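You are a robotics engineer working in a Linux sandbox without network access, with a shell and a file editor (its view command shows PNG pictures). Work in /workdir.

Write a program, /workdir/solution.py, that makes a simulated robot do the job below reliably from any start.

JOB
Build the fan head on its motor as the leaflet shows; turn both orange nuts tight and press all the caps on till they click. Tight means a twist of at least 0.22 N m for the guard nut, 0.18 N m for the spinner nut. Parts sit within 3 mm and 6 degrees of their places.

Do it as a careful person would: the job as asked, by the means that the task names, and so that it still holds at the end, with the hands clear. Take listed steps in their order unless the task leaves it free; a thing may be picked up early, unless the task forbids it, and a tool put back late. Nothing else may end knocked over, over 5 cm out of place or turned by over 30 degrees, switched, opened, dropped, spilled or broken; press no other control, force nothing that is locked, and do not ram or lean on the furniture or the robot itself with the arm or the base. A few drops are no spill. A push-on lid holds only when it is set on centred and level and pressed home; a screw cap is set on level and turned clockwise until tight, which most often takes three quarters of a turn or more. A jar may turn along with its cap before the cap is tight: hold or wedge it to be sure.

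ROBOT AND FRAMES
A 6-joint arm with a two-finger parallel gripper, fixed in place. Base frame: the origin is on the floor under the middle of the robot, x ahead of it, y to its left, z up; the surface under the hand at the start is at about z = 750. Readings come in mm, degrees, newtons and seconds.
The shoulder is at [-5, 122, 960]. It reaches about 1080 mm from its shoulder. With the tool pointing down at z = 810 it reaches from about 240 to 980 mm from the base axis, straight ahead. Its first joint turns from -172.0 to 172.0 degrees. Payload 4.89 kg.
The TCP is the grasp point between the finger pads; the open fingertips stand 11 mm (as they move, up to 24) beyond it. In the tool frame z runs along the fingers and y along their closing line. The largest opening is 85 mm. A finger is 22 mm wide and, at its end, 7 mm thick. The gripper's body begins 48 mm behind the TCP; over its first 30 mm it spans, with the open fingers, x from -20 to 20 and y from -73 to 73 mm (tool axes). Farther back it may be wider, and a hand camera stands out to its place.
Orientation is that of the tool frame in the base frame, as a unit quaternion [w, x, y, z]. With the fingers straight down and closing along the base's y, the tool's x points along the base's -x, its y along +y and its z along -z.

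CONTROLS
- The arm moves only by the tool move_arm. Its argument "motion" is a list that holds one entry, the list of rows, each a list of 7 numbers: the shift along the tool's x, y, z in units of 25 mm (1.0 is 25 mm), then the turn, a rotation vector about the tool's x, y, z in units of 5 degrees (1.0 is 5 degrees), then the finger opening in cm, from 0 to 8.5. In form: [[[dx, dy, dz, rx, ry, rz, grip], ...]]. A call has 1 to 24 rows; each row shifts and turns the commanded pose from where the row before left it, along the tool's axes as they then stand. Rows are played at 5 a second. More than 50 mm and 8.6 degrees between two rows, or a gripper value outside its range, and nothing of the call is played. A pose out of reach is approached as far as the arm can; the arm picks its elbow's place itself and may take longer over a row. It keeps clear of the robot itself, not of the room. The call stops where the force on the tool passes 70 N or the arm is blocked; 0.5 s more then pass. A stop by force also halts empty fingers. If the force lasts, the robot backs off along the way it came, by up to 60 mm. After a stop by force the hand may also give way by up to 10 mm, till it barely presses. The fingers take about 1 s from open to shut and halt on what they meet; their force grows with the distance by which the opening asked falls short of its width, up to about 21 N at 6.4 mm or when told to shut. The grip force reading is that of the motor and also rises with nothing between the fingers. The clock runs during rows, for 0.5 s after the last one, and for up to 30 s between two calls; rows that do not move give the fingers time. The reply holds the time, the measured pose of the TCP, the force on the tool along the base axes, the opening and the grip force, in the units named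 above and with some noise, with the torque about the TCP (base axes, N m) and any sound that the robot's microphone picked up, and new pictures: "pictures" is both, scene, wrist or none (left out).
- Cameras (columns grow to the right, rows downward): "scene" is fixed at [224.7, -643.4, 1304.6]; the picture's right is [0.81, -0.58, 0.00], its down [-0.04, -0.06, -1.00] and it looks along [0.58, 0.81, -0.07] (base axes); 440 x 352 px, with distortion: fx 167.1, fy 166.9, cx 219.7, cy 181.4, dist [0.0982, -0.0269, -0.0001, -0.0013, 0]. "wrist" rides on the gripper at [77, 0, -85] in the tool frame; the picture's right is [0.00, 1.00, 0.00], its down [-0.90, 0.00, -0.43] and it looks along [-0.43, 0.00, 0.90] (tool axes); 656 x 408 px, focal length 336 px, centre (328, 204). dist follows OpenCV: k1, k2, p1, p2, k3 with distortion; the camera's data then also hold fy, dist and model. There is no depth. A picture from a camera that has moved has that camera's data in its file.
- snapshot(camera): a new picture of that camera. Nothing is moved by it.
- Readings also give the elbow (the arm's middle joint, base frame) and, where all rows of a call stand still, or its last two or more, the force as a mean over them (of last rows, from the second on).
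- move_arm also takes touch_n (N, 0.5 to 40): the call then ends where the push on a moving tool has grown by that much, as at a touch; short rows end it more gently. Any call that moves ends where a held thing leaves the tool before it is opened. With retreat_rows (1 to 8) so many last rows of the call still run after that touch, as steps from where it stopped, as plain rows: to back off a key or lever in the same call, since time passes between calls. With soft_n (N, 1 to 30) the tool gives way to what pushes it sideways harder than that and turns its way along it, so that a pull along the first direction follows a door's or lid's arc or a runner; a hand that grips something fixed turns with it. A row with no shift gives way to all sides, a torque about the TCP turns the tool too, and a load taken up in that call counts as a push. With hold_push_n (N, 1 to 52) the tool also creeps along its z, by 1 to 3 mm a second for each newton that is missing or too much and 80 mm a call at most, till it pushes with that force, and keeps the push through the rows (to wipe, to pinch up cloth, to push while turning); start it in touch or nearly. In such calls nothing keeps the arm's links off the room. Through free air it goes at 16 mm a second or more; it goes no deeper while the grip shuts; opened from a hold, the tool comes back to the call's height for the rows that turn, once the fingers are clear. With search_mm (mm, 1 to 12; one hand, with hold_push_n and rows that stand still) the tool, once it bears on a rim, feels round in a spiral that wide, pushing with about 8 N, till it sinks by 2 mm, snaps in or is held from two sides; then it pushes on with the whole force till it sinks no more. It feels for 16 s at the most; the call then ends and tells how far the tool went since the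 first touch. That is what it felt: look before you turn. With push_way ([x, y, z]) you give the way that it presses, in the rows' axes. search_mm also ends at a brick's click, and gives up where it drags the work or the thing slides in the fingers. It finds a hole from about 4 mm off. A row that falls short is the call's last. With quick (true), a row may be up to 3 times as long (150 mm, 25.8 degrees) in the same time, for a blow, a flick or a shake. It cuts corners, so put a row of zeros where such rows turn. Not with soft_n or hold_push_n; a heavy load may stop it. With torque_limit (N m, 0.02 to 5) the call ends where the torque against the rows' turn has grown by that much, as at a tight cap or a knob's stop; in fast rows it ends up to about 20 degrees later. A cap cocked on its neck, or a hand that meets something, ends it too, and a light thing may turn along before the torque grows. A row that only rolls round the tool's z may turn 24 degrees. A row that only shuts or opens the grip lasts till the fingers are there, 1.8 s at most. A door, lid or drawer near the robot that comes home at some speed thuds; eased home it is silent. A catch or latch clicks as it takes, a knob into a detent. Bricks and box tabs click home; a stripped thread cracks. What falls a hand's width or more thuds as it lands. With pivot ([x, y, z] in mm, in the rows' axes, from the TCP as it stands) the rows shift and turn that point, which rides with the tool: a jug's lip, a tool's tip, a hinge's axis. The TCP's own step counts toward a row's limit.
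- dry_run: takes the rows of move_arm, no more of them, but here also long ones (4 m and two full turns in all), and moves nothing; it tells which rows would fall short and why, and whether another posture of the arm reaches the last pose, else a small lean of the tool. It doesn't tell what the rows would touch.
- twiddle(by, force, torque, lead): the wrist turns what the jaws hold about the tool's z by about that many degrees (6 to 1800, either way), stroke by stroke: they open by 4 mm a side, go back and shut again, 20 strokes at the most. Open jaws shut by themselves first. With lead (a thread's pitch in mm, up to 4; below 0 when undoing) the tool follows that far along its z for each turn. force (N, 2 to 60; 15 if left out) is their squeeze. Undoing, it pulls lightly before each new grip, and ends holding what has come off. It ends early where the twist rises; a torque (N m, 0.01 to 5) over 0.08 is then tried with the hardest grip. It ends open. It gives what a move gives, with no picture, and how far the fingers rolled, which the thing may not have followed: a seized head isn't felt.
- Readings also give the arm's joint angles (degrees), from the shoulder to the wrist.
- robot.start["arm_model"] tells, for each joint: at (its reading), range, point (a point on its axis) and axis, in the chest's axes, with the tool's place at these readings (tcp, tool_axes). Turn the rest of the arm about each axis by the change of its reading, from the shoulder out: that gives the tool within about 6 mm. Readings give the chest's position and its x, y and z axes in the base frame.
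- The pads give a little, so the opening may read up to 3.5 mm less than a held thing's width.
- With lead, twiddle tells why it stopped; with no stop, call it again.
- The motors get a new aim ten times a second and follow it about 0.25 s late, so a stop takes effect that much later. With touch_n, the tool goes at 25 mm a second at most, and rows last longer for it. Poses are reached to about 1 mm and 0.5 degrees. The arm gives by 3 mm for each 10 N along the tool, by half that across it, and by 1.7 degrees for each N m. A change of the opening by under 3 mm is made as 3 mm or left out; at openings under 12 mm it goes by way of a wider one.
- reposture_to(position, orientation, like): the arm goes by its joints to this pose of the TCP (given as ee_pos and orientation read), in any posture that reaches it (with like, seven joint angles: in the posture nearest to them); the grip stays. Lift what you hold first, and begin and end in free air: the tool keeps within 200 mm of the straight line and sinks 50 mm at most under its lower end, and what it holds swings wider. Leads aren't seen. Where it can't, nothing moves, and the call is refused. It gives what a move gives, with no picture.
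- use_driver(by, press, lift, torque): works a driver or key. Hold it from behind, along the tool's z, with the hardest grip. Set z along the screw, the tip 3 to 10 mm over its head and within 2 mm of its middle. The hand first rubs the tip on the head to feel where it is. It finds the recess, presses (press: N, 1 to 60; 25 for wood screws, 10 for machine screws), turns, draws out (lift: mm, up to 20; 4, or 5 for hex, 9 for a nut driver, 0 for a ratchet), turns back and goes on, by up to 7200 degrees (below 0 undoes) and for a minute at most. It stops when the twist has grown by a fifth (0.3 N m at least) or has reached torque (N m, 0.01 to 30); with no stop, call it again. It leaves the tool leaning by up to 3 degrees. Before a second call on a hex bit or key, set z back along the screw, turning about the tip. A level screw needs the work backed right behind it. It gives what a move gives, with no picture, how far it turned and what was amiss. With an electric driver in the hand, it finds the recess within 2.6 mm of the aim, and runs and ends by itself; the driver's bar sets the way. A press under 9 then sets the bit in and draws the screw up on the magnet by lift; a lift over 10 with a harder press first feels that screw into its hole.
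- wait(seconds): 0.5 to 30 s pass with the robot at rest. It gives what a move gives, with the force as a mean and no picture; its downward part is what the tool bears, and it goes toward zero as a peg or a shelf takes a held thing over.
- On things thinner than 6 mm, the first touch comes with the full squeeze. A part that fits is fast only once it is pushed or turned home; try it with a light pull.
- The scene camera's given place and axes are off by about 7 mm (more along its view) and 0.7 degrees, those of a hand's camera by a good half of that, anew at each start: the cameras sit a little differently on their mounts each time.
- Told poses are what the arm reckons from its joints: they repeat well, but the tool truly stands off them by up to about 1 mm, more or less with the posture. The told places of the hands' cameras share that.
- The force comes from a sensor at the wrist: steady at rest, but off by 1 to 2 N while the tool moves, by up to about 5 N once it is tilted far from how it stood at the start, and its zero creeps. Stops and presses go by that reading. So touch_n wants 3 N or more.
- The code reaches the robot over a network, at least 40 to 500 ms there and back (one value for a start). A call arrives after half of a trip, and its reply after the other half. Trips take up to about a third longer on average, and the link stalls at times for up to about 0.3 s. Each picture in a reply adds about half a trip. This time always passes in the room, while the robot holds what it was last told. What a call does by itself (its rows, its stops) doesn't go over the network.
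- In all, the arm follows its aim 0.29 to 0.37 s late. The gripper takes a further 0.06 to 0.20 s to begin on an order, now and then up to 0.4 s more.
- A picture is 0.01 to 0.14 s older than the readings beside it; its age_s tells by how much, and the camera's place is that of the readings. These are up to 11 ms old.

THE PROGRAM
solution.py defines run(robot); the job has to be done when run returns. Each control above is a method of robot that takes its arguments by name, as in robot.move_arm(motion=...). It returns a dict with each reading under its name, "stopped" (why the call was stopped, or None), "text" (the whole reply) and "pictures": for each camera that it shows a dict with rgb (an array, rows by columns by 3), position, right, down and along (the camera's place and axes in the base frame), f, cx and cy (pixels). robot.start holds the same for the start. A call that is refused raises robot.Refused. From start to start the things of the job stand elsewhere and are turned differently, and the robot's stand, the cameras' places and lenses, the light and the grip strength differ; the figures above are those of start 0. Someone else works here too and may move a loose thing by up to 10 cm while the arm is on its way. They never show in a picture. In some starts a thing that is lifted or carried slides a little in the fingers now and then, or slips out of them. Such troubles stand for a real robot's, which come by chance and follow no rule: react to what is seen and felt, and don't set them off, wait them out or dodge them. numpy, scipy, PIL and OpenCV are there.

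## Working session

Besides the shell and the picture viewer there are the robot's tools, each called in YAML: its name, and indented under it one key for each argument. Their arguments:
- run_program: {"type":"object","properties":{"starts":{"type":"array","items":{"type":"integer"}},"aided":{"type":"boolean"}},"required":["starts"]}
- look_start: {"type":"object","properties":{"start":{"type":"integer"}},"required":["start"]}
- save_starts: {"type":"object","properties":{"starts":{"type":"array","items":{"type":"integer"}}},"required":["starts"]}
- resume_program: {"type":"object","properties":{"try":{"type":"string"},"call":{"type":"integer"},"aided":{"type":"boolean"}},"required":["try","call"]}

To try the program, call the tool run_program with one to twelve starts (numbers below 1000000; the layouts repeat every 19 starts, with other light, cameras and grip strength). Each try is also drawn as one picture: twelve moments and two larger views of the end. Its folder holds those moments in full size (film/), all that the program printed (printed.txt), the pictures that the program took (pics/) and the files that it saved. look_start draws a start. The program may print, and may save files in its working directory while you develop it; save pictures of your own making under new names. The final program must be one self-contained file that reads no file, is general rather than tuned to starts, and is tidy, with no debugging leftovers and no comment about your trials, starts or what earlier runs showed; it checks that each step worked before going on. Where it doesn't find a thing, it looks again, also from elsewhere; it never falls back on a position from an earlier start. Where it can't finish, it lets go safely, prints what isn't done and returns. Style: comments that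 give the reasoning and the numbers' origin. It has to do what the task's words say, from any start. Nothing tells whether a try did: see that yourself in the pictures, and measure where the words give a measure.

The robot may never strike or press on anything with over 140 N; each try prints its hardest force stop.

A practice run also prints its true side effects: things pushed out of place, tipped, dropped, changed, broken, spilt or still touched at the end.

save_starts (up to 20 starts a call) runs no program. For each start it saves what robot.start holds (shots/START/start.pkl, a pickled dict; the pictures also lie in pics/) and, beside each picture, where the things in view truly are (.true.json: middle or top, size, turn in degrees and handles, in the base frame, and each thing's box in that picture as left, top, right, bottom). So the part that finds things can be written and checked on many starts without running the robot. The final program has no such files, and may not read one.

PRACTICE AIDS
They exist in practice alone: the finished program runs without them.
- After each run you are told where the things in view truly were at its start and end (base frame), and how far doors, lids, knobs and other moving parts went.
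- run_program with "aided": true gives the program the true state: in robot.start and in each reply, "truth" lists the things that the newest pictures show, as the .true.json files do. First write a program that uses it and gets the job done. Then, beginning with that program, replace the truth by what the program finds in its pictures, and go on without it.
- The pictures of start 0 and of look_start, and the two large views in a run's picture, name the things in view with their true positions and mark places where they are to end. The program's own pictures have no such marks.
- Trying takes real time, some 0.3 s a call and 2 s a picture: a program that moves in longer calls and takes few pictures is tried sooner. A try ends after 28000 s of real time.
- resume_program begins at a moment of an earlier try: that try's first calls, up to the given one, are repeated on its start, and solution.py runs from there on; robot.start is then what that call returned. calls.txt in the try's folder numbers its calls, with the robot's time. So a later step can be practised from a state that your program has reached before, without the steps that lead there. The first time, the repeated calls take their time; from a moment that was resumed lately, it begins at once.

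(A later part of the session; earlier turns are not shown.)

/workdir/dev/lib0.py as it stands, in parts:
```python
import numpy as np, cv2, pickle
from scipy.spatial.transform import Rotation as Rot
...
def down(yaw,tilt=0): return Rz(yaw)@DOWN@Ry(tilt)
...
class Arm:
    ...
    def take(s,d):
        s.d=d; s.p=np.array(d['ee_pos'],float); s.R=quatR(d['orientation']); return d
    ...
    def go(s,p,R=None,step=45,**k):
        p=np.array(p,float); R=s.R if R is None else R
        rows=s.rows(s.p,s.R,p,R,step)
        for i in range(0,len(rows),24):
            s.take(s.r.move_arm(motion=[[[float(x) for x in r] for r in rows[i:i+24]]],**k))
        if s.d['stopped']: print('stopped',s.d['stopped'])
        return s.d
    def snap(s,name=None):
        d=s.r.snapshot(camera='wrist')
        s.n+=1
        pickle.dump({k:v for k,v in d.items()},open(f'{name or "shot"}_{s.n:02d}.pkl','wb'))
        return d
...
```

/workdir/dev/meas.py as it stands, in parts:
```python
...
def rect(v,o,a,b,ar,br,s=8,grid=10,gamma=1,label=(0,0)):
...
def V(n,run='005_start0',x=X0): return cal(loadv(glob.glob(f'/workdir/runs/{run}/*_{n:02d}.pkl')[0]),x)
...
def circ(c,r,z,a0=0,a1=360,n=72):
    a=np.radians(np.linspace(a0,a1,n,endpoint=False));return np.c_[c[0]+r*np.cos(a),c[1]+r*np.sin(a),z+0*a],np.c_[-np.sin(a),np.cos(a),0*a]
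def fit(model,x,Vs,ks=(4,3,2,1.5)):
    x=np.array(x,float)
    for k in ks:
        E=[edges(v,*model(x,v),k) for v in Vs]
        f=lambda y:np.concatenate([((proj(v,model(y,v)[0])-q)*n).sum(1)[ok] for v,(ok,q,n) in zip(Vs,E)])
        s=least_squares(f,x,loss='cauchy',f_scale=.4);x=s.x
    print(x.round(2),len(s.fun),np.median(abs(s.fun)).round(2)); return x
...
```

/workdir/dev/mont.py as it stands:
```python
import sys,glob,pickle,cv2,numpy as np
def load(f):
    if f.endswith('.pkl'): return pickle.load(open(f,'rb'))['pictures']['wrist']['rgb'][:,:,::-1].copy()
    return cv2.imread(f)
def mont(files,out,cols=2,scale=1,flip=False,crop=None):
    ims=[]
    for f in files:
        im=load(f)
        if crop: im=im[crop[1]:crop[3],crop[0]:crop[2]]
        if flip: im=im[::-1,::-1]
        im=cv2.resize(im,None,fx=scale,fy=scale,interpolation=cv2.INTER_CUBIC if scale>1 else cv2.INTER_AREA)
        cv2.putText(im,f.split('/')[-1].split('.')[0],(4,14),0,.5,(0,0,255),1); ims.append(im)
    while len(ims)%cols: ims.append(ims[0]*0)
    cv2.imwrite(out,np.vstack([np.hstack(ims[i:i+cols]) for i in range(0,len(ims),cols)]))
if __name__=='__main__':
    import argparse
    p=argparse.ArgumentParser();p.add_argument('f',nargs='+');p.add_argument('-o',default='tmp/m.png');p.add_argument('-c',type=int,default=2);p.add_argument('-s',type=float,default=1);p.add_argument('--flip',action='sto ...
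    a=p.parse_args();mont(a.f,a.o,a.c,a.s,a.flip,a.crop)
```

run_program:
  starts: [0]
  aided: true

```text
start 0: the program ran to its end; ended at 1052 s after 93 calls; force stops 0; side effects: none; picture: runs/006_start0/film.png
truly, at the start (base frame, mm): rear guard middle [444.0, 610.0, 784.0], turned -15.0 degrees; guard washer middle [608.0, 552.0, 768.0], turned -45.0 degrees; drive collar middle [499.0, 442.0, 769.0], turned -45.0 degrees; vane hub middle [827.0, 332.0, 766.0], turned -45.0 degrees; fan vane middle [454.0, 376.0, 775.0], turned 45.0 degrees; fan vane middle [504.0, 327.0, 775.0], turned 45.0 degrees; fan vane middle [553.0, 277.0, 775.0], turned 45.0 degrees; fan vane middle [603.0, 228.0, 775.0], turned 45.0 degrees; fan vane middle [652.0, 178.0, 775.0], turned 45.0 degrees; clamp disc middle [771.0, 276.0, 769.0], turned -45.0 degrees; front guard middle [885.0, 168.0, 786.0], turned -15.0 degrees; guard nut middle [548.0, 491.0, 765.0], turned -45.0 degrees; spinner nut middle [719.0, 224.0, 769.0], turned -45.0 degrees; rim cap middle [637.0, 101.0, 757.0], turned 23.0 degrees; rim cap middle [707.0, 69.0, 765.0], turned -77.0 degrees; rim cap middle [765.0, 65.0, 765.0], turned -45.0 degrees
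truly, at the end (base frame, mm): rear guard middle [444.0, 610.0, 784.0], turned -15.0 degrees; guard washer middle [608.0, 552.0, 768.0], turned -45.0 degrees; drive collar middle [499.0, 442.0, 769.0], turned -45.0 degrees; vane hub middle [827.0, 332.0, 766.0], turned -45.0 degrees; fan vane middle [454.0, 376.0, 775.0], turned 45.0 degrees; fan vane middle [504.0, 327.0, 775.0], turned 45.0 degrees; fan vane middle [553.0, 277.0, 775.0], turned 45.0 degrees; fan vane middle [603.0, 228.0, 775.0], turned 45.0 degrees; fan vane middle [652.0, 178.0, 775.0], turned 45.0 degrees; clamp disc middle [771.0, 276.0, 769.0], turned -45.0 degrees; front guard middle [885.0, 168.0, 786.0], turned -15.0 degrees; guard nut middle [548.0, 491.0, 765.0], turned -45.0 degrees; spinner nut middle [719.0, 224.0, 769.0], turned -45.0 degrees; rim cap middle [637.0, 101.0, 757.0], turned 23.0 degrees; rim cap middle [363.0, 431.0, 765.0], turned -96.0 degrees; rim cap middle [707.0, 69.0, 765.0], turned -77.0 degrees
71.2 [9, 9, 9, 9, 9]
1.3747808933258057 97.10844898223877
193.8 [9, 9, 9, 9, 9]
1.2010512351989746 86.77627825737
316.5 [9, 9, 9, 9, 9]
1.5809698104858398 77.69990468025208
439.1 [9, 9, 9, 9, 9]
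1.4960248470306396 78.4487669467926
561.7 [9, 9, 9, 9, 9]
1.654386043548584 97.95993399620056
684.4 [9, 9, 9, 9, 9]
1.1198031902313232 95.94862675666809
807.0 [9, 9, 9, 9, 9]
1.2402000427246094 87.1791136264801
929.6 [9, 9, 9, 9, 9]
1.099924087524414 92.0839626789093
```

```bash
cd /workdir; python3 dev/mont.py runs/006_start0/vane*.pkl -c 3 -s 1.7 --crop 188 104 468 304 -o tmp/m1.png
```

```text
(no output)
```

View /workdir/tmp/m1.png

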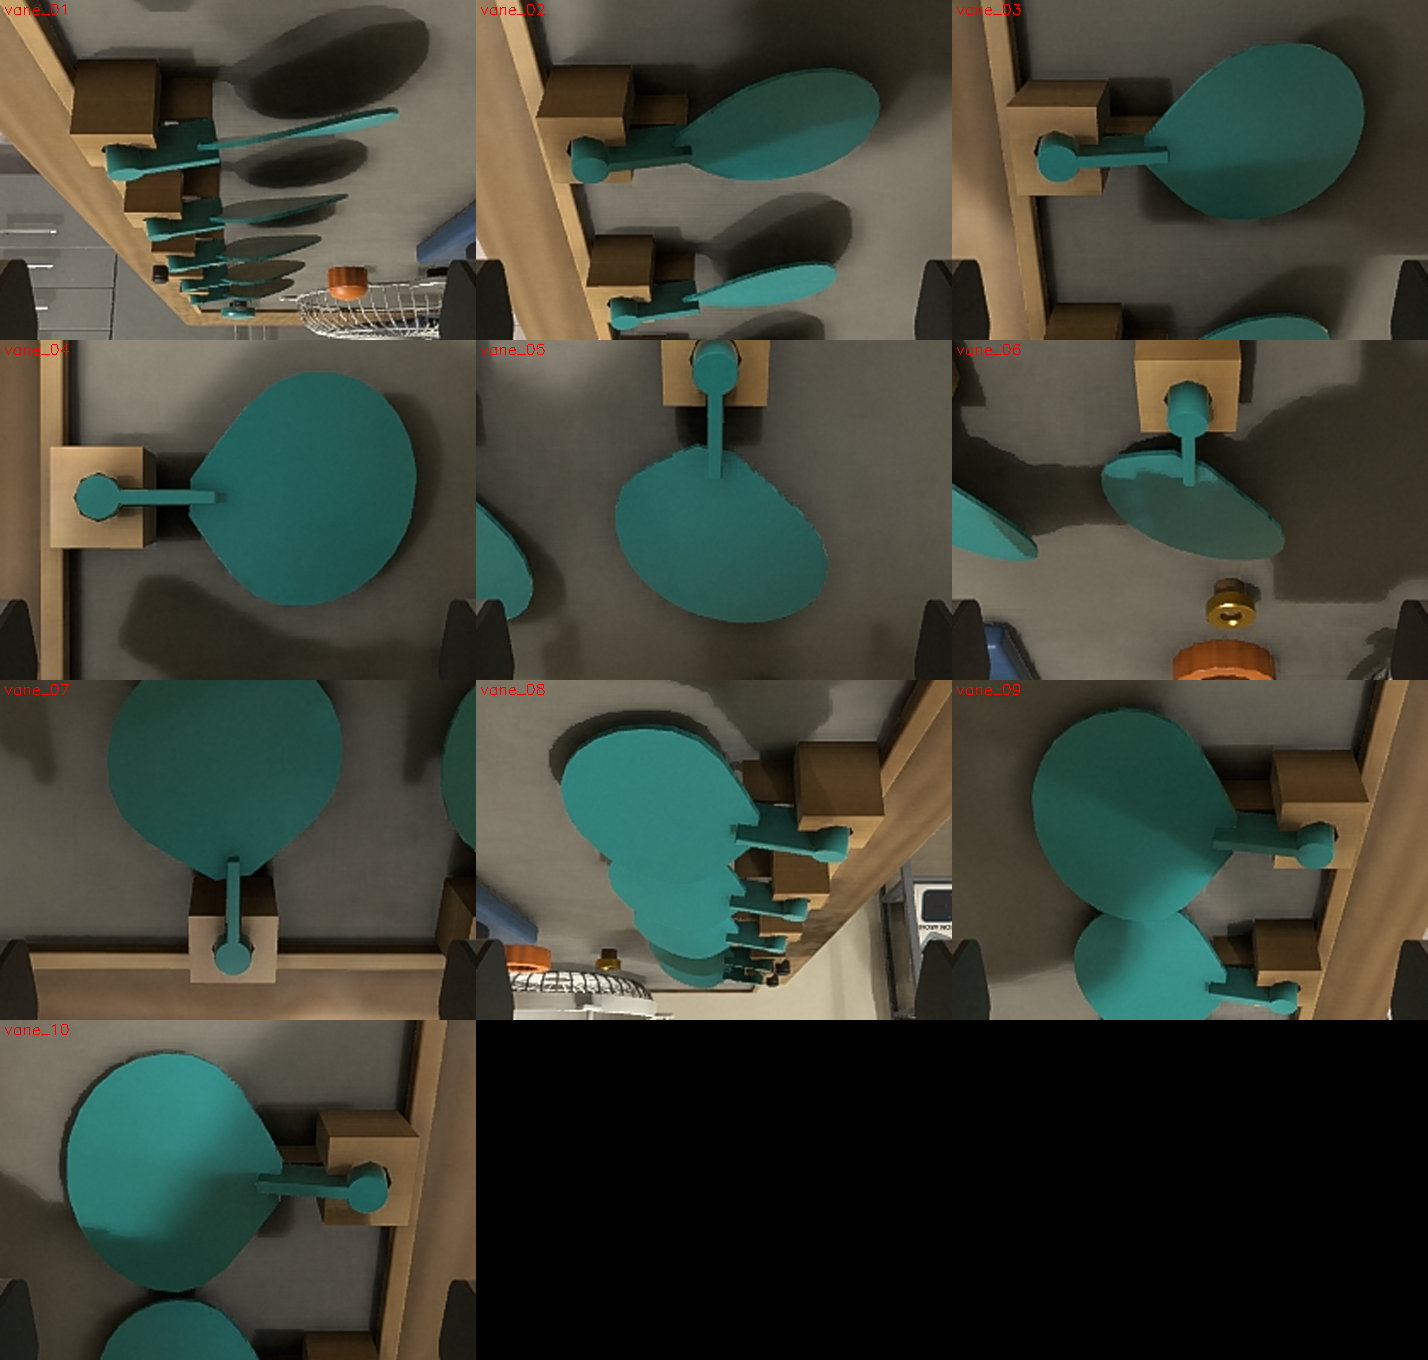

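```bash
cd /workdir; cat > tmp/a.py <<'E'
import sys; sys.path.insert(0,'dev')
from meas import *
u=np.array([.7071,-.7071,0]); v=np.array([.7071,.7071,0]); z=np.array([0,0,1.])
W=lambda n:V(n,'006_start0')
Vs=[W(i) for i in (2,3,4,5,6,7)]
o=55*u+555*v
def m(x,vv):
    P,T=circ((0,0),x[3],0,90,360,24); R=Rot.from_rotvec(-u*9,degrees=True).as_matrix()
    return P@R.T+x[0]*u+x[1]*v+x[2]*z,T@R.T
x=fit(m,[55,556,788,4.5],Vs,(6,4,3,2,1.5))
o=x[0]*u+x[1]*v
a=rect(W(1),o-1.3*u,v,z,(-15,75),(755,800),s=8,grid=5)
b=rect(W(8),o+280*u+0.8*u,v,z,(-15,75),(755,800),s=8,grid=5)
c=rect(W(4),o+786*z,v,-u,(-15,75),(-30,30),s=8,grid=5)
d=rect(W(6),o,u,z,(-45,45),(745,805),s=8,grid=5)
e=rect(V(24),o,u,z,(-45,45),(755,800),s=8,grid=5)
f=rect(W(2),o-1.3*u,v,z,(-15,75),(755,800),s=8,grid=5)
cv2.imwrite('tmp/m1.png',np.vstack([np.hstack([a,b]),np.hstack([c,d]),np.hstack([f,e])]))
E
python3 tmp/a.py;  python3 dev/mont.py runs/004_start0/shot_0{6,9}.pkl --flip -c 1 -s 3 --crop 90 140 560 408 -o tmp/m2.png
```

```text
[ 53.83 555.96 786.37   4.43] 132 0.48
```

View /workdir/tmp/m1.png

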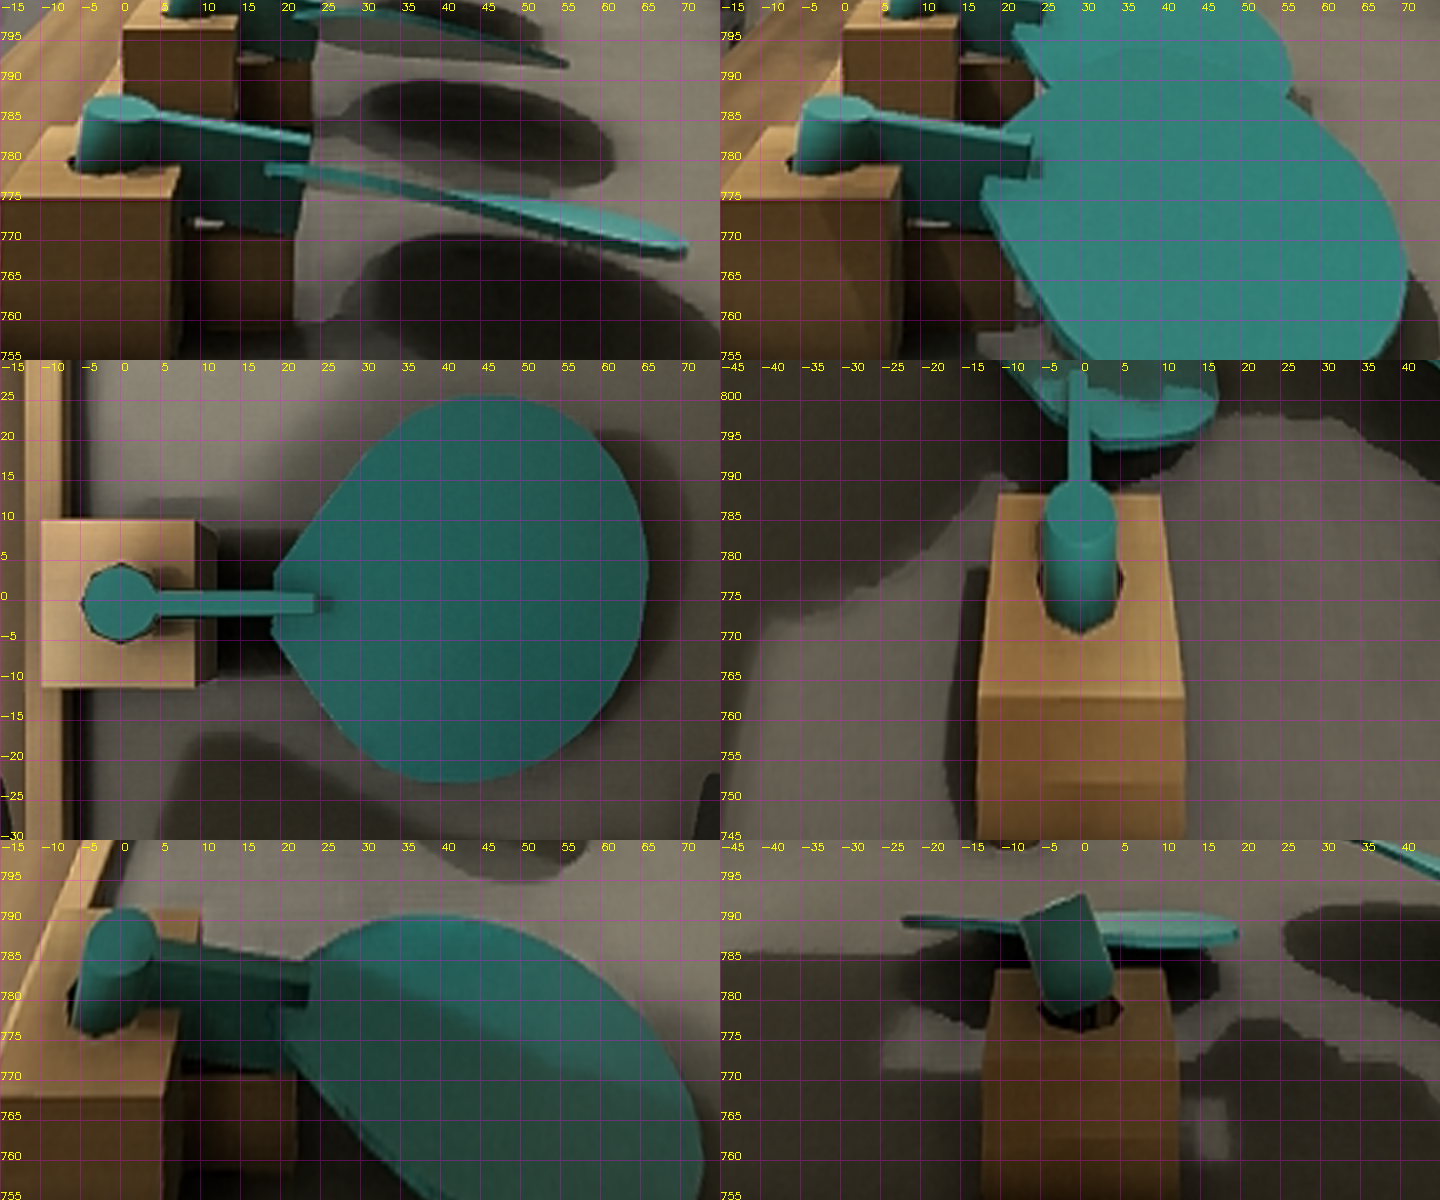

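```bash
cd /workdir; cat >> dev/lib0.py <<'E'
u=np.array([.70711,-.70711,0]); v=np.array([.70711,.70711,0]); z=np.array([0,0,1.])
def dirv(a): return np.array([np.cos(np.radians(a)),np.sin(np.radians(a)),0])
def show(a,tag=''):
    d=a.d
    extra=[l for l in d['text'].split('\n') if l.split(':')[0] not in ('clock','ee_pos','orientation','force','ft_torque','opening','grasp_force','joint angles','elbow','chest position','chest axes',"joints allow a turn about the tool's z of")]
    print(tag,d['clock'],d['ee_pos'],'F',d['force'],'T',d['ft_torque'],'w',d['opening'],d['grasp_force'],'q7',d['joint angles'][6],d['stopped'],extra)
def still(a,n=1,**k):
    return a.take(a.r.move_arm(motion=[[[0,0,0,0,0,0,a.grip]]*n],**k))
def grip(a,w):
    a.grip=w/10; return still(a)
def fine(a,p,R=None):
    R=a.R if R is None else R
    a.go(p,R); a.go(p,R)
E
cat dev/lib0.py > solution.py; cat >> solution.py <<'E'
def run(robot):
    a=Arm(robot)
    P=80*u+700*v
    R=down(135)
    a.go(P+z*900,R); show(a,'far'); print(P)
    a.go(P+z*900,R); show(a,'corr')
    for d in (.2,.2,.5,-.3,2,-5,10,-20):
        p0=a.p.copy(); a.go(a.p+[d,0,0]); print(d,(a.p-p0).round(2))
    P=-100*u+610*v; R=down(45)
    a.go(P+z*900,R)
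    for w in (85,50,20,9,0):
        grip(a,w); show(a,'grip')
        fine(a,P+z*790,R); a.snap('fing')
        a.go(P+z*765,R,step=1.1,touch_n=4); show(a,'touch')
        still(a,3); show(a,'still')
        a.go(a.p-z*1); show(a,'push1')
        a.go(a.p+z*1); show(a,'back1')
        a.go(P+z*800,R)
    G=np.array([443.65,610.85,0])
    ang=-105+30
    ang=-105
    P=G+99.7*dirv(ang); R=down(ang+90)
    grip(a,25)
    a.go(a.p+z*70); a.go(P+z*850,R); fine(a,P+z*830,R); a.snap('pre')
    a.go(P+z*(785+24),R,touch_n=5); show(a,'down')
    grip(a,0); show(a,'grip'); a.snap('grip')
    a.go(a.p+z*30,step=10); still(a,3); show(a,'lift'); d=a.snap('lift'); print([t for t in d['truth'] if t['name']=='rear guard'])
    a.go(a.p+z*140); still(a,3); show(a,'lift'); d=a.snap('lift'); print([t for t in d['truth'] if t['name']=='rear guard'])
    still(a,20); d=a.snap('lift'); print([t for t in d['truth'] if t['name']=='rear guard'])
E
```

```text
(no output)
```

run_program:
  starts: [0]
  aided: true

```text
start 0: the program ran to its end; ended at 93 s after 73 calls; force stops 0; side effects: none; picture: runs/007_start0/film.png
truly, at the start (base frame, mm): rear guard middle [444.0, 610.0, 784.0], turned -15.0 degrees; guard washer middle [608.0, 552.0, 768.0], turned -45.0 degrees; drive collar middle [499.0, 442.0, 769.0], turned -45.0 degrees; vane hub middle [827.0, 332.0, 766.0], turned -45.0 degrees; fan vane middle [454.0, 376.0, 775.0], turned 45.0 degrees; fan vane middle [504.0, 327.0, 775.0], turned 45.0 degrees; fan vane middle [553.0, 277.0, 775.0], turned 45.0 degrees; fan vane middle [603.0, 228.0, 775.0], turned 45.0 degrees; fan vane middle [652.0, 178.0, 775.0], turned 45.0 degrees; clamp disc middle [771.0, 276.0, 769.0], turned -45.0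 degrees; front guard middle [885.0, 168.0, 786.0], turned -15.0 degrees; guard nut middle [548.0, 491.0, 765.0], turned -45.0 degrees; spinner nut middle [719.0, 224.0, 769.0], turned -45.0 degrees; rim cap middle [637.0, 101.0, 757.0], turned 23.0 degrees; rim cap middle [707.0, 69.0, 765.0], turned -77.0 degrees; rim cap middle [765.0, 65.0, 765.0], turned -45.0 degrees
truly, at the end (base frame, mm): rear guard middle [442.0, 603.0, 784.0], turned -15.0 degrees; guard washer middle [608.0, 552.0, 768.0], turned -45.0 degrees; drive collar middle [499.0, 442.0, 769.0], turned -45.0 degrees; vane hub middle [827.0, 332.0, 766.0], turned -45.0 degrees; fan vane middle [453.0, 377.0, 773.0], turned 45.0 degrees; fan vane middle [502.0, 328.0, 773.0], turned 45.0 degrees; fan vane middle [552.0, 278.0, 773.0], turned 45.0 degrees; fan vane middle [602.0, 229.0, 773.0], turned 44.0 degrees; fan vane middle [651.0, 179.0, 773.0], turned 44.0 degrees; clamp disc middle [771.0, 276.0, 769.0], turned -45.0 degrees; front guard middle [885.0, 168.0, 786.0], turned -15.0 degrees; guard nut middle [548.0, 491.0, 765.0], turned -45.0 degrees; spinner nut middle [719.0, 224.0, 769.0], turned -45.0 degrees; rim cap middle [637.0, 101.0, 757.0], turned 23.0 degrees; rim cap middle [363.0, 431.0, 765.0], turned -96.0 degrees; rim cap middle [324.0, 413.0, 757.0], turned 141.0 degrees
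ne, as far along as the tool got"]
still 59.0 [360.2, 502.1, 781.4] F [0.7, 0.0, 0.4] T [0.0, 0.08, -0.01] w 8.7 0.0 q7 0.9 None ['mean force: [0.4, 0.13, 0.59]']
push1 60.0 [360.2, 502.1, 781.4] F [0.1, -0.1, 2.8] T [-0.01, 0.07, -0.01] w 8.7 0.0 q7 0.8 None []
back1 61.0 [360.2, 502.1, 781.4] F [0.1, 0.2, 0.7] T [-0.02, 0.01, -0.01] w 8.7 0.0 q7 0.8 None []
grip 63.1 [360.2, 502.2, 799.6] F [-0.1, 0.2, -0.1] T [-0.04, -0.02, -0.04] w 0.0 17.0 q7 1.2 None ['mean force: [0.11, 0.19, -0.2]']
stopped stopped in row 11: the force on the tool changed by as much as was asked; the commanded pose now lies on the row's line, as far along as the tool got
touch 68.0 [360.0, 502.2, 781.0] F [-0.4, -0.3, 0.1] T [0.02, -0.05, -0.02] w 0.0 12.8 q7 0.7 stopped in row 11: the force on the tool changed by as much as was asked; the commanded pose now lies on the row's line, as far along as the tool got ["stopped in row 11: the force on the tool changed by as much as was asked; the commanded pose now lies on the row's line, as far along as the tool got"]
still 69.3 [360.0, 502.1, 781.0] F [-0.4, -0.4, -0.1] T [0.03, -0.03, -0.02] w 0.0 16.4 q7 0.7 None ['mean force: [-0.28, -0.29, 0.08]']
push1 70.3 [360.3, 502.5, 781.0] F [-0.3, 0.1, 2.1] T [-0.02, -0.04, -0.02] w 0.0 10.9 q7 0.7 None []
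back1 71.3 [360.3, 502.5, 781.0] F [-0.2, -0.1, 0.1] T [-0.01, -0.05, -0.02] w 0.0 13.3 q7 0.7 None []
down 81.0 [418.0, 514.4, 809.4] F [0.5, 0.3, 0.2] T [-0.06, 0.1, 0.0] w 24.9 0.0 q7 57.8 None []
grip 82.4 [418.1, 514.2, 809.5] F [0.3, -0.3, 0.2] T [-0.07, 0.05, -0.02] w 4.1 18.0 q7 57.6 None ['mean force: [0.25, -0.08, 0.22]']
lift 84.7 [417.9, 514.0, 839.9] F [0.3, 0.0, 0.1] T [-0.02, 0.07, -0.03] w 0.0 17.4 q7 57.6 stopped in row 1: the held thing left the tool; the commanded pose is now the measured one ['mean force: [0.21, 0.01, 0.35]', 'stopped in row 1: the held thing left the tool; the commanded pose is now the measured one']
[{'name': 'rear guard', 'centre': [442.0, 603.0, 784.0], 'size': [238.0, 214.0, 52.0], 'yaw': -15.0, 'tilt': 0, 'foot_top_z': [758.0, 810.0]}]
lift 87.8 [417.9, 514.1, 980.1] F [0.4, -0.3, -0.2] T [0.06, 0.05, -0.05] w 0.0 16.9 q7 57.6 None ['mean force: [0.46, 0.05, -0.21]']
[{'name': 'rear guard', 'centre': [442.0, 603.0, 784.0], 'size': [238.0, 214.0, 52.0], 'yaw': -15.0, 'tilt': 0, 'foot_top_z': [758.0, 810.0]}]
[{'name': 'rear guard', 'centre': [442.0, 603.0, 784.0], 'size': [238.0, 214.0, 52.0], 'yaw': -15.0, 'tilt': 0, 'foot_top_z': [758.0, 810.0]}]
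```

```bash
cd /workdir; head -40 runs/007_start0/printed.txt; python3 dev/mont.py runs/007_start0/fing_0{2,4}.pkl runs/007_start0/{pre,grip}*.pkl runs/007_start0/lift_{08,10}.pkl -o tmp/m1.png
```

```text
far 4.1 [551.8, 438.1, 899.5] F [0.3, 0.1, 0.5] T [-0.01, 0.05, -0.03] w 85.3 0.0 q7 -104.8 None []
[551.5458 438.4082   0.    ]
corr 5.1 [551.5, 438.2, 900.5] F [0.2, -0.1, 0.2] T [0.01, 0.04, -0.03] w 85.3 0.0 q7 -105.2 None []
0.2 [ 0.1  0.  -0.1]
0.2 [-0.1  0.   0. ]
0.5 [0.7 0.6 0.2]
-0.3 [0. 0. 0.]
2 [ 2.4 -0.2  0. ]
-5 [-5.1 -0.5  0.3]
10 [ 9.9  0.6 -0.5]
-20 [-20.4  -0.4  -0.3]
grip 17.1 [361.2, 502.7, 899.9] F [-0.2, -0.2, 0.0] T [0.02, -0.02, -0.04] w 85.3 0.1 q7 1.0 None ['mean force: [0.15, -0.23, 0.05]']
stopped stopped in row 23: the force on the tool changed by as much as was asked; the commanded pose now lies on the row's line, as far along as the tool got
touch 24.9 [360.8, 502.2, 767.9] F [0.0, -0.1, 0.3] T [0.01, -0.02, -0.03] w 85.3 0.1 q7 0.5 stopped in row 23: the force on the tool changed by as much as was asked; the commanded pose now lies on the row's line, as far along as the tool got ["stopped in row 23: the force on the tool changed by as much as was asked; the commanded pose now lies on the row's line, as far along as the tool got"]
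still 26.3 [360.7, 502.2, 767.9] F [-0.3, 0.0, 0.7] T [-0.05, -0.03, -0.04] w 85.3 0.2 q7 0.5 None ['mean force: [-0.09, -0.07, 0.61]']
push1 27.2 [360.8, 502.2, 767.9] F [-0.1, -0.5, 2.6] T [-0.03, 0.05, -0.03] w 85.3 0.0 q7 0.5 None []
back1 28.2 [360.7, 502.2, 767.9] F [-0.2, 0.1, 0.5] T [-0.02, -0.05, -0.02] w 85.3 0.3 q7 0.5 None []
grip 30.7 [360.2, 501.4, 799.9] F [0.0, 0.1, -0.2] T [-0.04, -0.01, -0.07] w 50.5 0.0 q7 0.9 None ['mean force: [0.03, 0.1, -0.14]']
stopped stopped in row 14: the force on the tool changed by as much as was asked; the commanded pose now lies on the row's line, as far along as the tool got
touch 36.3 [361.0, 502.3, 778.1] F [0.0, 0.2, 0.4] T [-0.03, 0.0, -0.03] w 50.5 0.1 q7 0.5 stopped in row 14: the force on the tool changed by as much as was asked; the commanded pose now lies on the row's line, as far along as the tool got ["stopped in row 14: the force on the tool changed by as much as was asked; the commanded pose now lies on the row's line, as far along as the tool got"]
still 37.7 [361.0, 502.3, 778.1] F [0.1, -0.3, 0.5] T [0.01, 0.04, -0.02] w 50.5 0.1 q7 0.5 None ['mean force: [-0.04, -0.17, 0.41]']
push1 38.6 [361.0, 502.3, 778.1] F [-0.3, -0.2, 2.6] T [-0.05, 0.04, -0.02] w 50.5 0.1 q7 0.5 None []
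back1 39.6 [361.0, 502.3, 778.1] F [0.2, -0.3, 0.4] T [0.03, 0.04, -0.02] w 50.5 0.1 q7 0.5 None []
grip 42.1 [360.3, 501.4, 799.6] F [-0.1, 0.1, -0.1] T [-0.05, -0.01, -0.04] w 20.3 0.0 q7 1.0 None ['mean force: [0.07, 0.09, -0.13]']
stopped stopped in row 11: the force on the tool changed by as much as was asked; the commanded pose now lies on the row's line, as far along as the tool got
touch 47.2 [361.0, 502.2, 781.4] F [0.2, 0.0, 0.5] T [0.02, 0.03, -0.01] w 20.3 0.2 q7 0.8 stopped in row 11: the force on the tool changed by as much as was asked; the commanded pose now lies on the row's line, as far along as the tool got ["stopped in row 11: the force on the tool changed by as much as was asked; the commanded pose now lies on the row's line, as far along as the tool got"]
still 48.6 [361.0, 502.3, 781.4] F [0.2, 0.0, 0.5] T [0.0, 0.04, 0.0] w 20.3 0.1 q7 0.8 None ['mean force: [0.3, -0.02, 0.45]']
push1 49.6 [361.0, 502.2, 781.4] F [0.1, -0.4, 2.7] T [0.03, 0.08, 0.0] w 20.3 0.2 q7 0.8 None []
back1 50.5 [361.0, 502.2, 781.4] F [0.3, 0.3, 0.3] T [-0.01, 0.05, 0.0] w 20.3 0.0 q7 0.8 None []
grip 52.6 [360.7, 502.1, 799.7] F [0.3, 0.0, 0.0] T [0.0, 0.02, -0.05] w 8.7 0.1 q7 0.6 None ['mean force: [0.15, 0.02, -0.18]']
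stopped stopped in row 11: the force on the tool changed by as much as was asked; the commanded pose now lies on the row's line, as far along as the tool got
touch 57.6 [360.2, 502.1, 781.4] F [0.3, 0.1, 0.4] T [-0.02, 0.03, -0.01] w 8.7 0.1 q7 0.8 stopped in row 11: the force on the tool changed by as much as was asked; the commanded pose now lies on the row's line, as far along as the tool got ["stopped in row 11: the force on the tool changed by as much as was asked; the commanded pose now lies on the row's line, as far along as the tool got"]
still 59.0 [360.2, 502.1, 781.4] F [0.7, 0.0, 0.4] T [0.0, 0.08, -0.01] w 8.7 0.0 q7 0.9 None ['mean force: [0.4, 0.13, 0.59]']
push1 60.0 [360.2, 502.1, 781.4] F [0.1, -0.1, 2.8] T [-0.01, 0.07, -0.01] w 8.7 0.0 q7 0.8 None []
back1 61.0 [360.2, 502.1, 781.4] F [0.1, 0.2, 0.7] T [-0.02, 0.01, -0.01] w 8.7 0.0 q7 0.8 None []
grip 63.1 [360.2, 502.2, 799.6] F [-0.1, 0.2, -0.1] T [-0.04, -0.02, -0.04] w 0.0 17.0 q7 1.2 None ['mean force: [0.11, 0.19, -0.2]']
stopped stopped in row 11: the force on the tool changed by as much as was asked; the commanded pose now lies on the row's line, as far along as the tool got
touch 68.0 [360.0, 502.2, 781.0] F [-0.4, -0.3, 0.1] T [0.02, -0.05, -0.02] w 0.0 12.8 q7 0.7 stopped in row 11: the force on the tool changed by as much as was asked; the commanded pose now lies on the row's line, as far along as the tool got ["stopped in row 11: the force on the tool changed by as much as was asked; the commanded pose now lies on the row's line, as far along as the tool got"]
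still 69.3 [360.0, 502.1, 781.0] F [-0.4, -0.4, -0.1] T [0.03, -0.03, -0.02] w 0.0 16.4 q7 0.7 None ['mean force: [-0.28, -0.29, 0.08]']
push1 70.3 [360.3, 502.5, 781.0] F [-0.3, 0.1, 2.1] T [-0.02, -0.04, -0.02] w 0.0 10.9 q7 0.7 None []
```

View /workdir/tmp/m1.png

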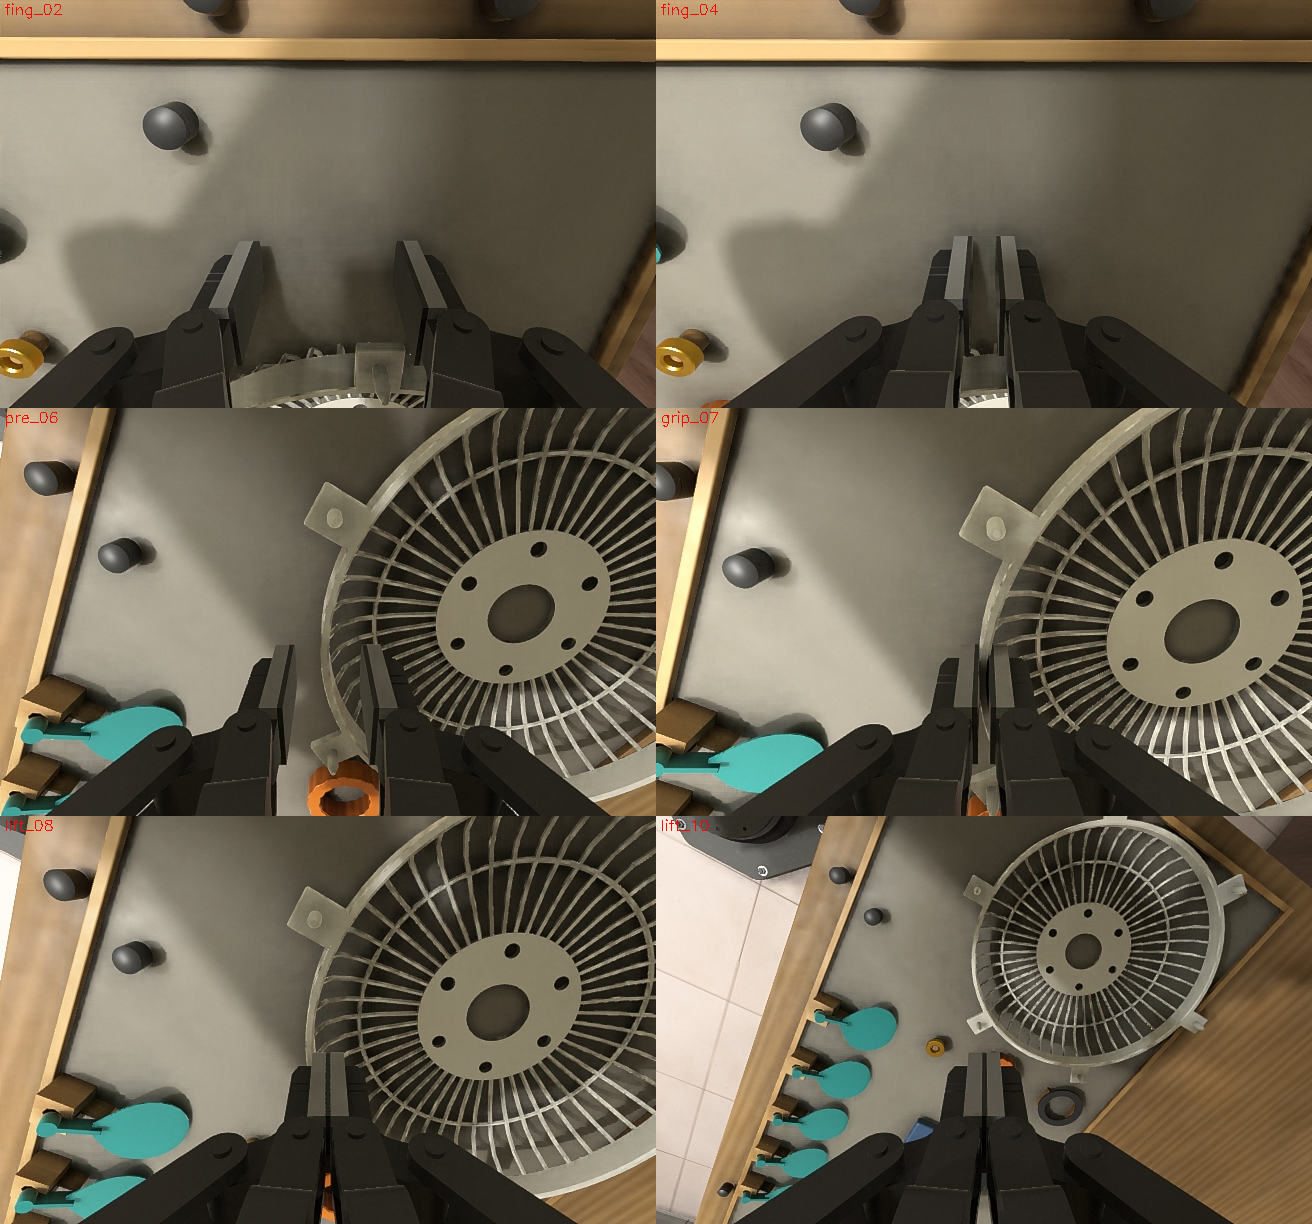

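```bash
cd /workdir; python3 - <<'E'
s=open('dev/lib0.py').read()
s=s.replace("d['stopped'],extra)","[e[:170] for e in extra],'rt',round(time.time()-T0))").replace("import numpy as np, cv2, pickle","import numpy as np, cv2, pickle, time\nT0=time.time()").replace("        if s.d['stopped']: print('stopped',s.d['stopped'])\n","")
s+='''
def tr(d,*names):
    print('   truth',[(t['name'][:9],t['centre'],t['yaw'],t['tilt']) for t in d['truth'] if t['name'] in names])
'''
open('dev/lib0.py','w').write(s)
E
cat dev/lib0.py > solution.py; cat >> solution.py <<'E'
def run(robot):
    a=Arm(robot)
    P=80*u+700*v
    R=down(45)
    a.go(P+z*900,R); show(a,'far')
    p0=a.p.copy(); c=np.zeros(3)
    def mv(*ds):
        nonlocal c
        rows=[[*(R.T@np.array(d,float)/25),0,0,0,8.5] for d in ds]
        a.take(robot.move_arm(motion=[[[float(x) for x in r] for r in rows]])); c=c+np.sum(ds,0)
        print(ds if len(ds)<4 else (len(ds),ds[0]),(a.p-p0-c).round(1),np.round(Rot.from_matrix(R.T@a.R).as_rotvec(degrees=True),1))
    mv((0,0,0));mv((0,0,0))
    for i in range(8): mv((.15,0,0))
    for i in range(6): mv((0,.15,0))
    for i in range(3): mv((0,0,5));mv((0,0,-5))
    for i in range(3): mv((0,0,5),(0,0,-5))
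    for i in range(3): mv(*[(0,0,-1)]*5)
    for i in range(2): mv((5,0,0));mv((-5,0,0))
    for i in range(2): mv((0,5,0));mv((0,-5,0))
    show(a)
    G=np.array([443.65,610.85,0])
    ang=-135
    P=G+108.7*dirv(ang); R=down(ang+90)
    a.grip=3.6
    a.go(P+z*850,R); fine(a,P+z*840,R); tr(a.snap('pre'),'rear guard','fan vane')
    a.go(P+z*(786+24),R,touch_n=5); show(a,'down')
    grip(a,0); show(a,'grip'); still(a,4); show(a,'grip'); tr(a.snap('grip'),'rear guard','fan vane')
    a.go(a.p+z*30,step=10); still(a,4); show(a,'lift'); tr(a.snap('lift'),'rear guard','fan vane')
    still(a,24); show(a);tr(a.snap('lift'),'rear guard','fan vane')
    a.go(a.p-z*30,step=3,touch_n=4); show(a,'set'); grip(a,36); a.go(a.p+z*50)
    P=G+113*dirv(ang); R=down(ang+180)
    a.go(P+z*850,R); fine(a,P+z*840,R); tr(a.snap('pre'),'rear guard','fan vane')
    a.go(P+z*(783+24),R,touch_n=5); show(a,'down')
    grip(a,0); show(a,'grip'); still(a,4); show(a,'grip')
    a.go(a.p+z*30,step=10); still(a,4); show(a,'lift'); tr(a.snap('lift'),'rear guard','fan vane')
    still(a,24); show(a);tr(robot.snapshot(camera='scene'),'rear guard','fan vane')
E
```

```text
(no output)
```

run_program:
  starts: [0]
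  aided: true

```text
start 0: the program ran to its end; ended at 83 s after 65 calls; force stops 0; side effects: fh rear is still touched; picture: runs/008_start0/film.png
truly, at the start (base frame, mm): rear guard middle [444.0, 610.0, 784.0], turned -15.0 degrees; guard washer middle [608.0, 552.0, 768.0], turned -45.0 degrees; drive collar middle [499.0, 442.0, 769.0], turned -45.0 degrees; vane hub middle [827.0, 332.0, 766.0], turned -45.0 degrees; fan vane middle [454.0, 376.0, 775.0], turned 45.0 degrees; fan vane middle [504.0, 327.0, 775.0], turned 45.0 degrees; fan vane middle [553.0, 277.0, 775.0], turned 45.0 degrees; fan vane middle [603.0, 228.0, 775.0], turned 45.0 degrees; fan vane middle [652.0, 178.0, 775.0], turned 45.0 degrees; clamp disc middle [771.0, 276.0, 769.0], turned -45.0 degrees; front guard middle [885.0, 168.0, 786.0], turned -15.0 degrees; guard nut middle [548.0, 491.0, 765.0], turned -45.0 degrees; spinner nut middle [719.0, 224.0, 769.0], turned -45.0 degrees; rim cap middle [637.0, 101.0, 757.0], turned 23.0 degrees; rim cap middle [707.0, 69.0, 765.0], turned -77.0 degrees; rim cap middle [765.0, 65.0, 765.0], turned -45.0 degrees
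truly, at the end (base frame, mm): rear guard middle [444.0, 611.0, 814.0], turned -15.0 degrees; drive collar middle [499.0, 442.0, 769.0], turned -45.0 degrees; vane hub middle [827.0, 332.0, 766.0], turned -45.0 degrees; fan vane middle [454.0, 376.0, 775.0], turned 45.0 degrees; fan vane middle [504.0, 327.0, 775.0], turned 45.0 degrees; fan vane middle [553.0, 277.0, 775.0], turned 45.0 degrees; fan vane middle [603.0, 228.0, 775.0], turned 45.0 degrees; fan vane middle [652.0, 178.0, 775.0], turned 45.0 degrees; clamp disc middle [771.0, 276.0, 769.0], turned -45.0 degrees; front guard middle [885.0, 168.0, 786.0], turned -15.0 degrees; guard nut middle [548.0, 491.0, 765.0], turned -45.0 degrees; spinner nut middle [719.0, 224.0, 769.0], turned -45.0 degrees; rim cap middle [363.0, 431.0, 765.0], turned -96.0 degrees; hub cap middle [810.0, 18.0, 769.0], turned -45.0 degrees; fan head tray middle [636.0, 361.0, 764.0], turned -45.0 degrees; motor housing middle [668.0, 392.0, 833.0], turned -45.0 degrees
, 775.0], 45.0, 10)]
lift 53.0 [367.2, 533.7, 840.1] F [-0.2, 0.2, -1.3] T [-0.11, 0.04, -0.05] w 21.5 20.3 q7 92.2 ['mean force: [-0.14, 0.1, -1.26]'] rt 66
   truth [('rear guar', [444.0, 610.0, 813.0], -14.0, 1), ('fan vane', [454.0, 376.0, 775.0], 45.0, 11), ('fan vane', [504.0, 327.0, 775.0], 45.0, 11), ('fan vane', [553.0, 277.0, 775.0], 45.0, 11), ('fan vane', [603.0, 228.0, 775.0], 45.0, 11), ('fan vane', [652.0, 178.0, 775.0], 45.0, 11)]
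 58.7 [367.2, 533.7, 840.1] F [0.1, 0.0, -1.6] T [-0.08, 0.09, -0.04] w 21.5 20.9 q7 92.2 ['mean force: [-0.12, 0.06, -1.25]'] rt 74
   truth [('rear guar', [444.0, 610.0, 813.0], -14.0, 1), ('fan vane', [454.0, 376.0, 775.0], 45.0, 11), ('fan vane', [504.0, 327.0, 775.0], 45.0, 11), ('fan vane', [553.0, 277.0, 775.0], 45.0, 11), ('fan vane', [603.0, 228.0, 775.0], 45.0, 11), ('fan vane', [652.0, 178.0, 775.0], 45.0, 11)]
set 61.7 [366.8, 533.9, 810.7] F [0.6, -0.2, 0.7] T [0.11, -0.07, -0.01] w 21.5 20.7 q7 92.2 [] rt 81
   truth [('rear guar', [444.0, 611.0, 784.0], -14.0, 0), ('fan vane', [454.0, 376.0, 775.0], 45.0, 11), ('fan vane', [504.0, 327.0, 775.0], 45.0, 11), ('fan vane', [553.0, 277.0, 775.0], 45.0, 11), ('fan vane', [603.0, 228.0, 775.0], 45.0, 11), ('fan vane', [652.0, 178.0, 775.0], 45.0, 11)]
down 71.6 [363.6, 530.9, 806.7] F [0.3, 0.3, 0.4] T [-0.07, 0.07, -0.02] w 35.7 0.1 q7 2.5 [] rt 95
grip 73.0 [363.6, 530.9, 806.8] F [0.3, -0.3, 0.1] T [-0.01, 0.02, -0.05] w 15.7 20.8 q7 2.8 ['mean force: [0.39, -0.27, 0.33]'] rt 99
grip 74.6 [363.6, 530.9, 806.7] F [0.2, -0.7, 0.2] T [0.02, -0.02, -0.05] w 15.7 20.6 q7 2.8 ['mean force: [0.33, -0.41, 0.34]'] rt 105
lift 77.5 [363.6, 531.1, 836.9] F [0.3, -0.1, -1.0] T [-0.06, 0.12, -0.04] w 15.7 21.0 q7 2.7 ['mean force: [0.44, -0.15, -1.2]'] rt 111
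   truth [('rear guar', [444.0, 611.0, 815.0], -15.0, 0), ('fan vane', [454.0, 376.0, 775.0], 45.0, 12), ('fan vane', [504.0, 327.0, 775.0], 45.0, 12), ('fan vane', [553.0, 277.0, 775.0], 45.0, 12), ('fan vane', [603.0, 228.0, 775.0], 45.0, 12), ('fan vane', [652.0, 178.0, 775.0], 45.0, 12)]
 83.3 [363.7, 531.1, 836.9] F [0.4, -0.1, -1.3] T [-0.07, 0.13, -0.04] w 15.7 20.8 q7 2.7 ['mean force: [0.46, -0.12, -1.18]'] rt 120
   truth [('rear guar', [444.0, 611.0, 814.0], -15.0, 0), ('fan vane', [454.0, 376.0, 775.0], 45.0, 12), ('fan vane', [504.0, 327.0, 775.0], 45.0, 12), ('fan vane', [553.0, 277.0, 775.0], 45.0, 12), ('fan vane', [603.0, 228.0, 775.0], 45.0, 12), ('fan vane', [652.0, 178.0, 775.0], 45.0, 12)]
```

```bash
cd /workdir; head -39 runs/008_start0/printed.txt; python3 dev/mont.py runs/008_start0/{grip,lift}*.pkl -o tmp/m1.png
```

```text
far 1.9 [551.9, 438.2, 899.8] F [-0.3, -0.4, 0.2] T [0.04, -0.02, -0.02] w 85.3 0.0 q7 -15.0 [] rt 2
((0, 0, 0),) [0.  0.  0.1] [-0.1 -0.   0.2]
((0, 0, 0),) [0.  0.  0.1] [-0.1 -0.   0.2]
((0.15, 0, 0),) [-0.2  0.   0.1] [-0.1 -0.   0.2]
((0.15, 0, 0),) [-0.3  0.   0.1] [-0.1 -0.   0.2]
((0.15, 0, 0),) [-0.4  0.   0.1] [-0.1 -0.   0.2]
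((0.15, 0, 0),) [-0.6  0.   0.1] [-0.1 -0.   0.2]
((0.15, 0, 0),) [-0.8  0.   0.1] [-0.1 -0.   0.2]
((0.15, 0, 0),) [-0.3 -0.5  0.2] [-0.1 -0.   0.2]
((0.15, 0, 0),) [-0.4 -0.5  0.2] [-0.1 -0.   0.2]
((0.15, 0, 0),) [-0.6 -0.5  0.2] [-0.1 -0.   0.2]
((0, 0.15, 0),) [-0.6 -0.6  0.2] [-0.1 -0.   0.2]
((0, 0.15, 0),) [ 0.  -0.2  0.2] [-0.1 -0.   0.2]
((0, 0.15, 0),) [ 0.  -0.3  0.2] [-0.1 -0.   0.2]
((0, 0.15, 0),) [ 0.  -0.5  0.2] [-0.1 -0.   0.2]
((0, 0.15, 0),) [ 0.  -0.6  0.2] [-0.1 -0.   0.2]
((0, 0.15, 0),) [-0.7  0.   0.2] [-0.1 -0.   0.2]
((0, 0, 5),) [-0.7 -0.1  0.3] [-0.1 -0.   0.2]
((0, 0, -5),) [-0.7  0.1  0.2] [-0.1 -0.   0.2]
((0, 0, 5),) [-0.6 -0.2  0.2] [-0.1 -0.   0.2]
((0, 0, -5),) [-0.6 -0.1  0.1] [-0.1 -0.   0.2]
((0, 0, 5),) [-0.7 -0.1  0.5] [-0.1 -0.   0.2]
((0, 0, -5),) [-0.9 -0.2  0.1] [-0.1 -0.   0.2]
((0, 0, 5), (0, 0, -5)) [-0.9 -0.2  0.6] [-0.1 -0.   0.2]
((0, 0, 5), (0, 0, -5)) [-0.9 -0.2  0.2] [-0.1 -0.   0.2]
((0, 0, 5), (0, 0, -5)) [-0.9 -0.3 -0.1] [-0.1 -0.   0.2]
(5, (0, 0, -1)) [-0.8  0.   0.4] [-0.1 -0.   0.2]
(5, (0, 0, -1)) [-0.9  0.   0.3] [-0.1 -0.   0.2]
(5, (0, 0, -1)) [-0.6  0.   0.2] [-0.1 -0.   0.2]
((5, 0, 0),) [-0.5  0.   0.3] [-0.1 -0.   0.2]
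((-5, 0, 0),) [-0.4 -0.2  0.3] [-0.1 -0.   0.2]
((5, 0, 0),) [-0.3  0.   0.1] [-0.1 -0.   0.2]
((-5, 0, 0),) [-0.3 -0.1  0.3] [-0.1 -0.   0.2]
((0, 5, 0),) [-0.6 -0.2  0.4] [-0.1 -0.   0.2]
((0, -5, 0),) [-0.6  0.   0.5] [-0.1 -0.   0.2]
((0, 5, 0),) [-0.5  0.   0.4] [-0.1 -0.   0.2]
((0, -5, 0),) [-0.5  0.   0.3] [-0.1 -0.   0.2]
 39.8 [552.6, 439.1, 885.1] F [0.2, 0.1, 0.0] T [-0.05, 0.05, -0.04] w 85.3 0.1 q7 -14.9 [] rt 40
   truth [('rear guar', [444.0, 610.0, 784.0], -15.0, 0), ('fan vane', [454.0, 376.0, 775.0], 45.0, 9), ('fan vane', [504.0, 327.0, 775.0], 45.0, 9), ('fan vane', [553.0, 277.0, 775.0], 45.0, 9), ('fan vane', [603.0, 228.0, 775.0], 45.0, 9), ('fan vane', [652.0, 178.0, 775.0], 45.0, 9)]
```

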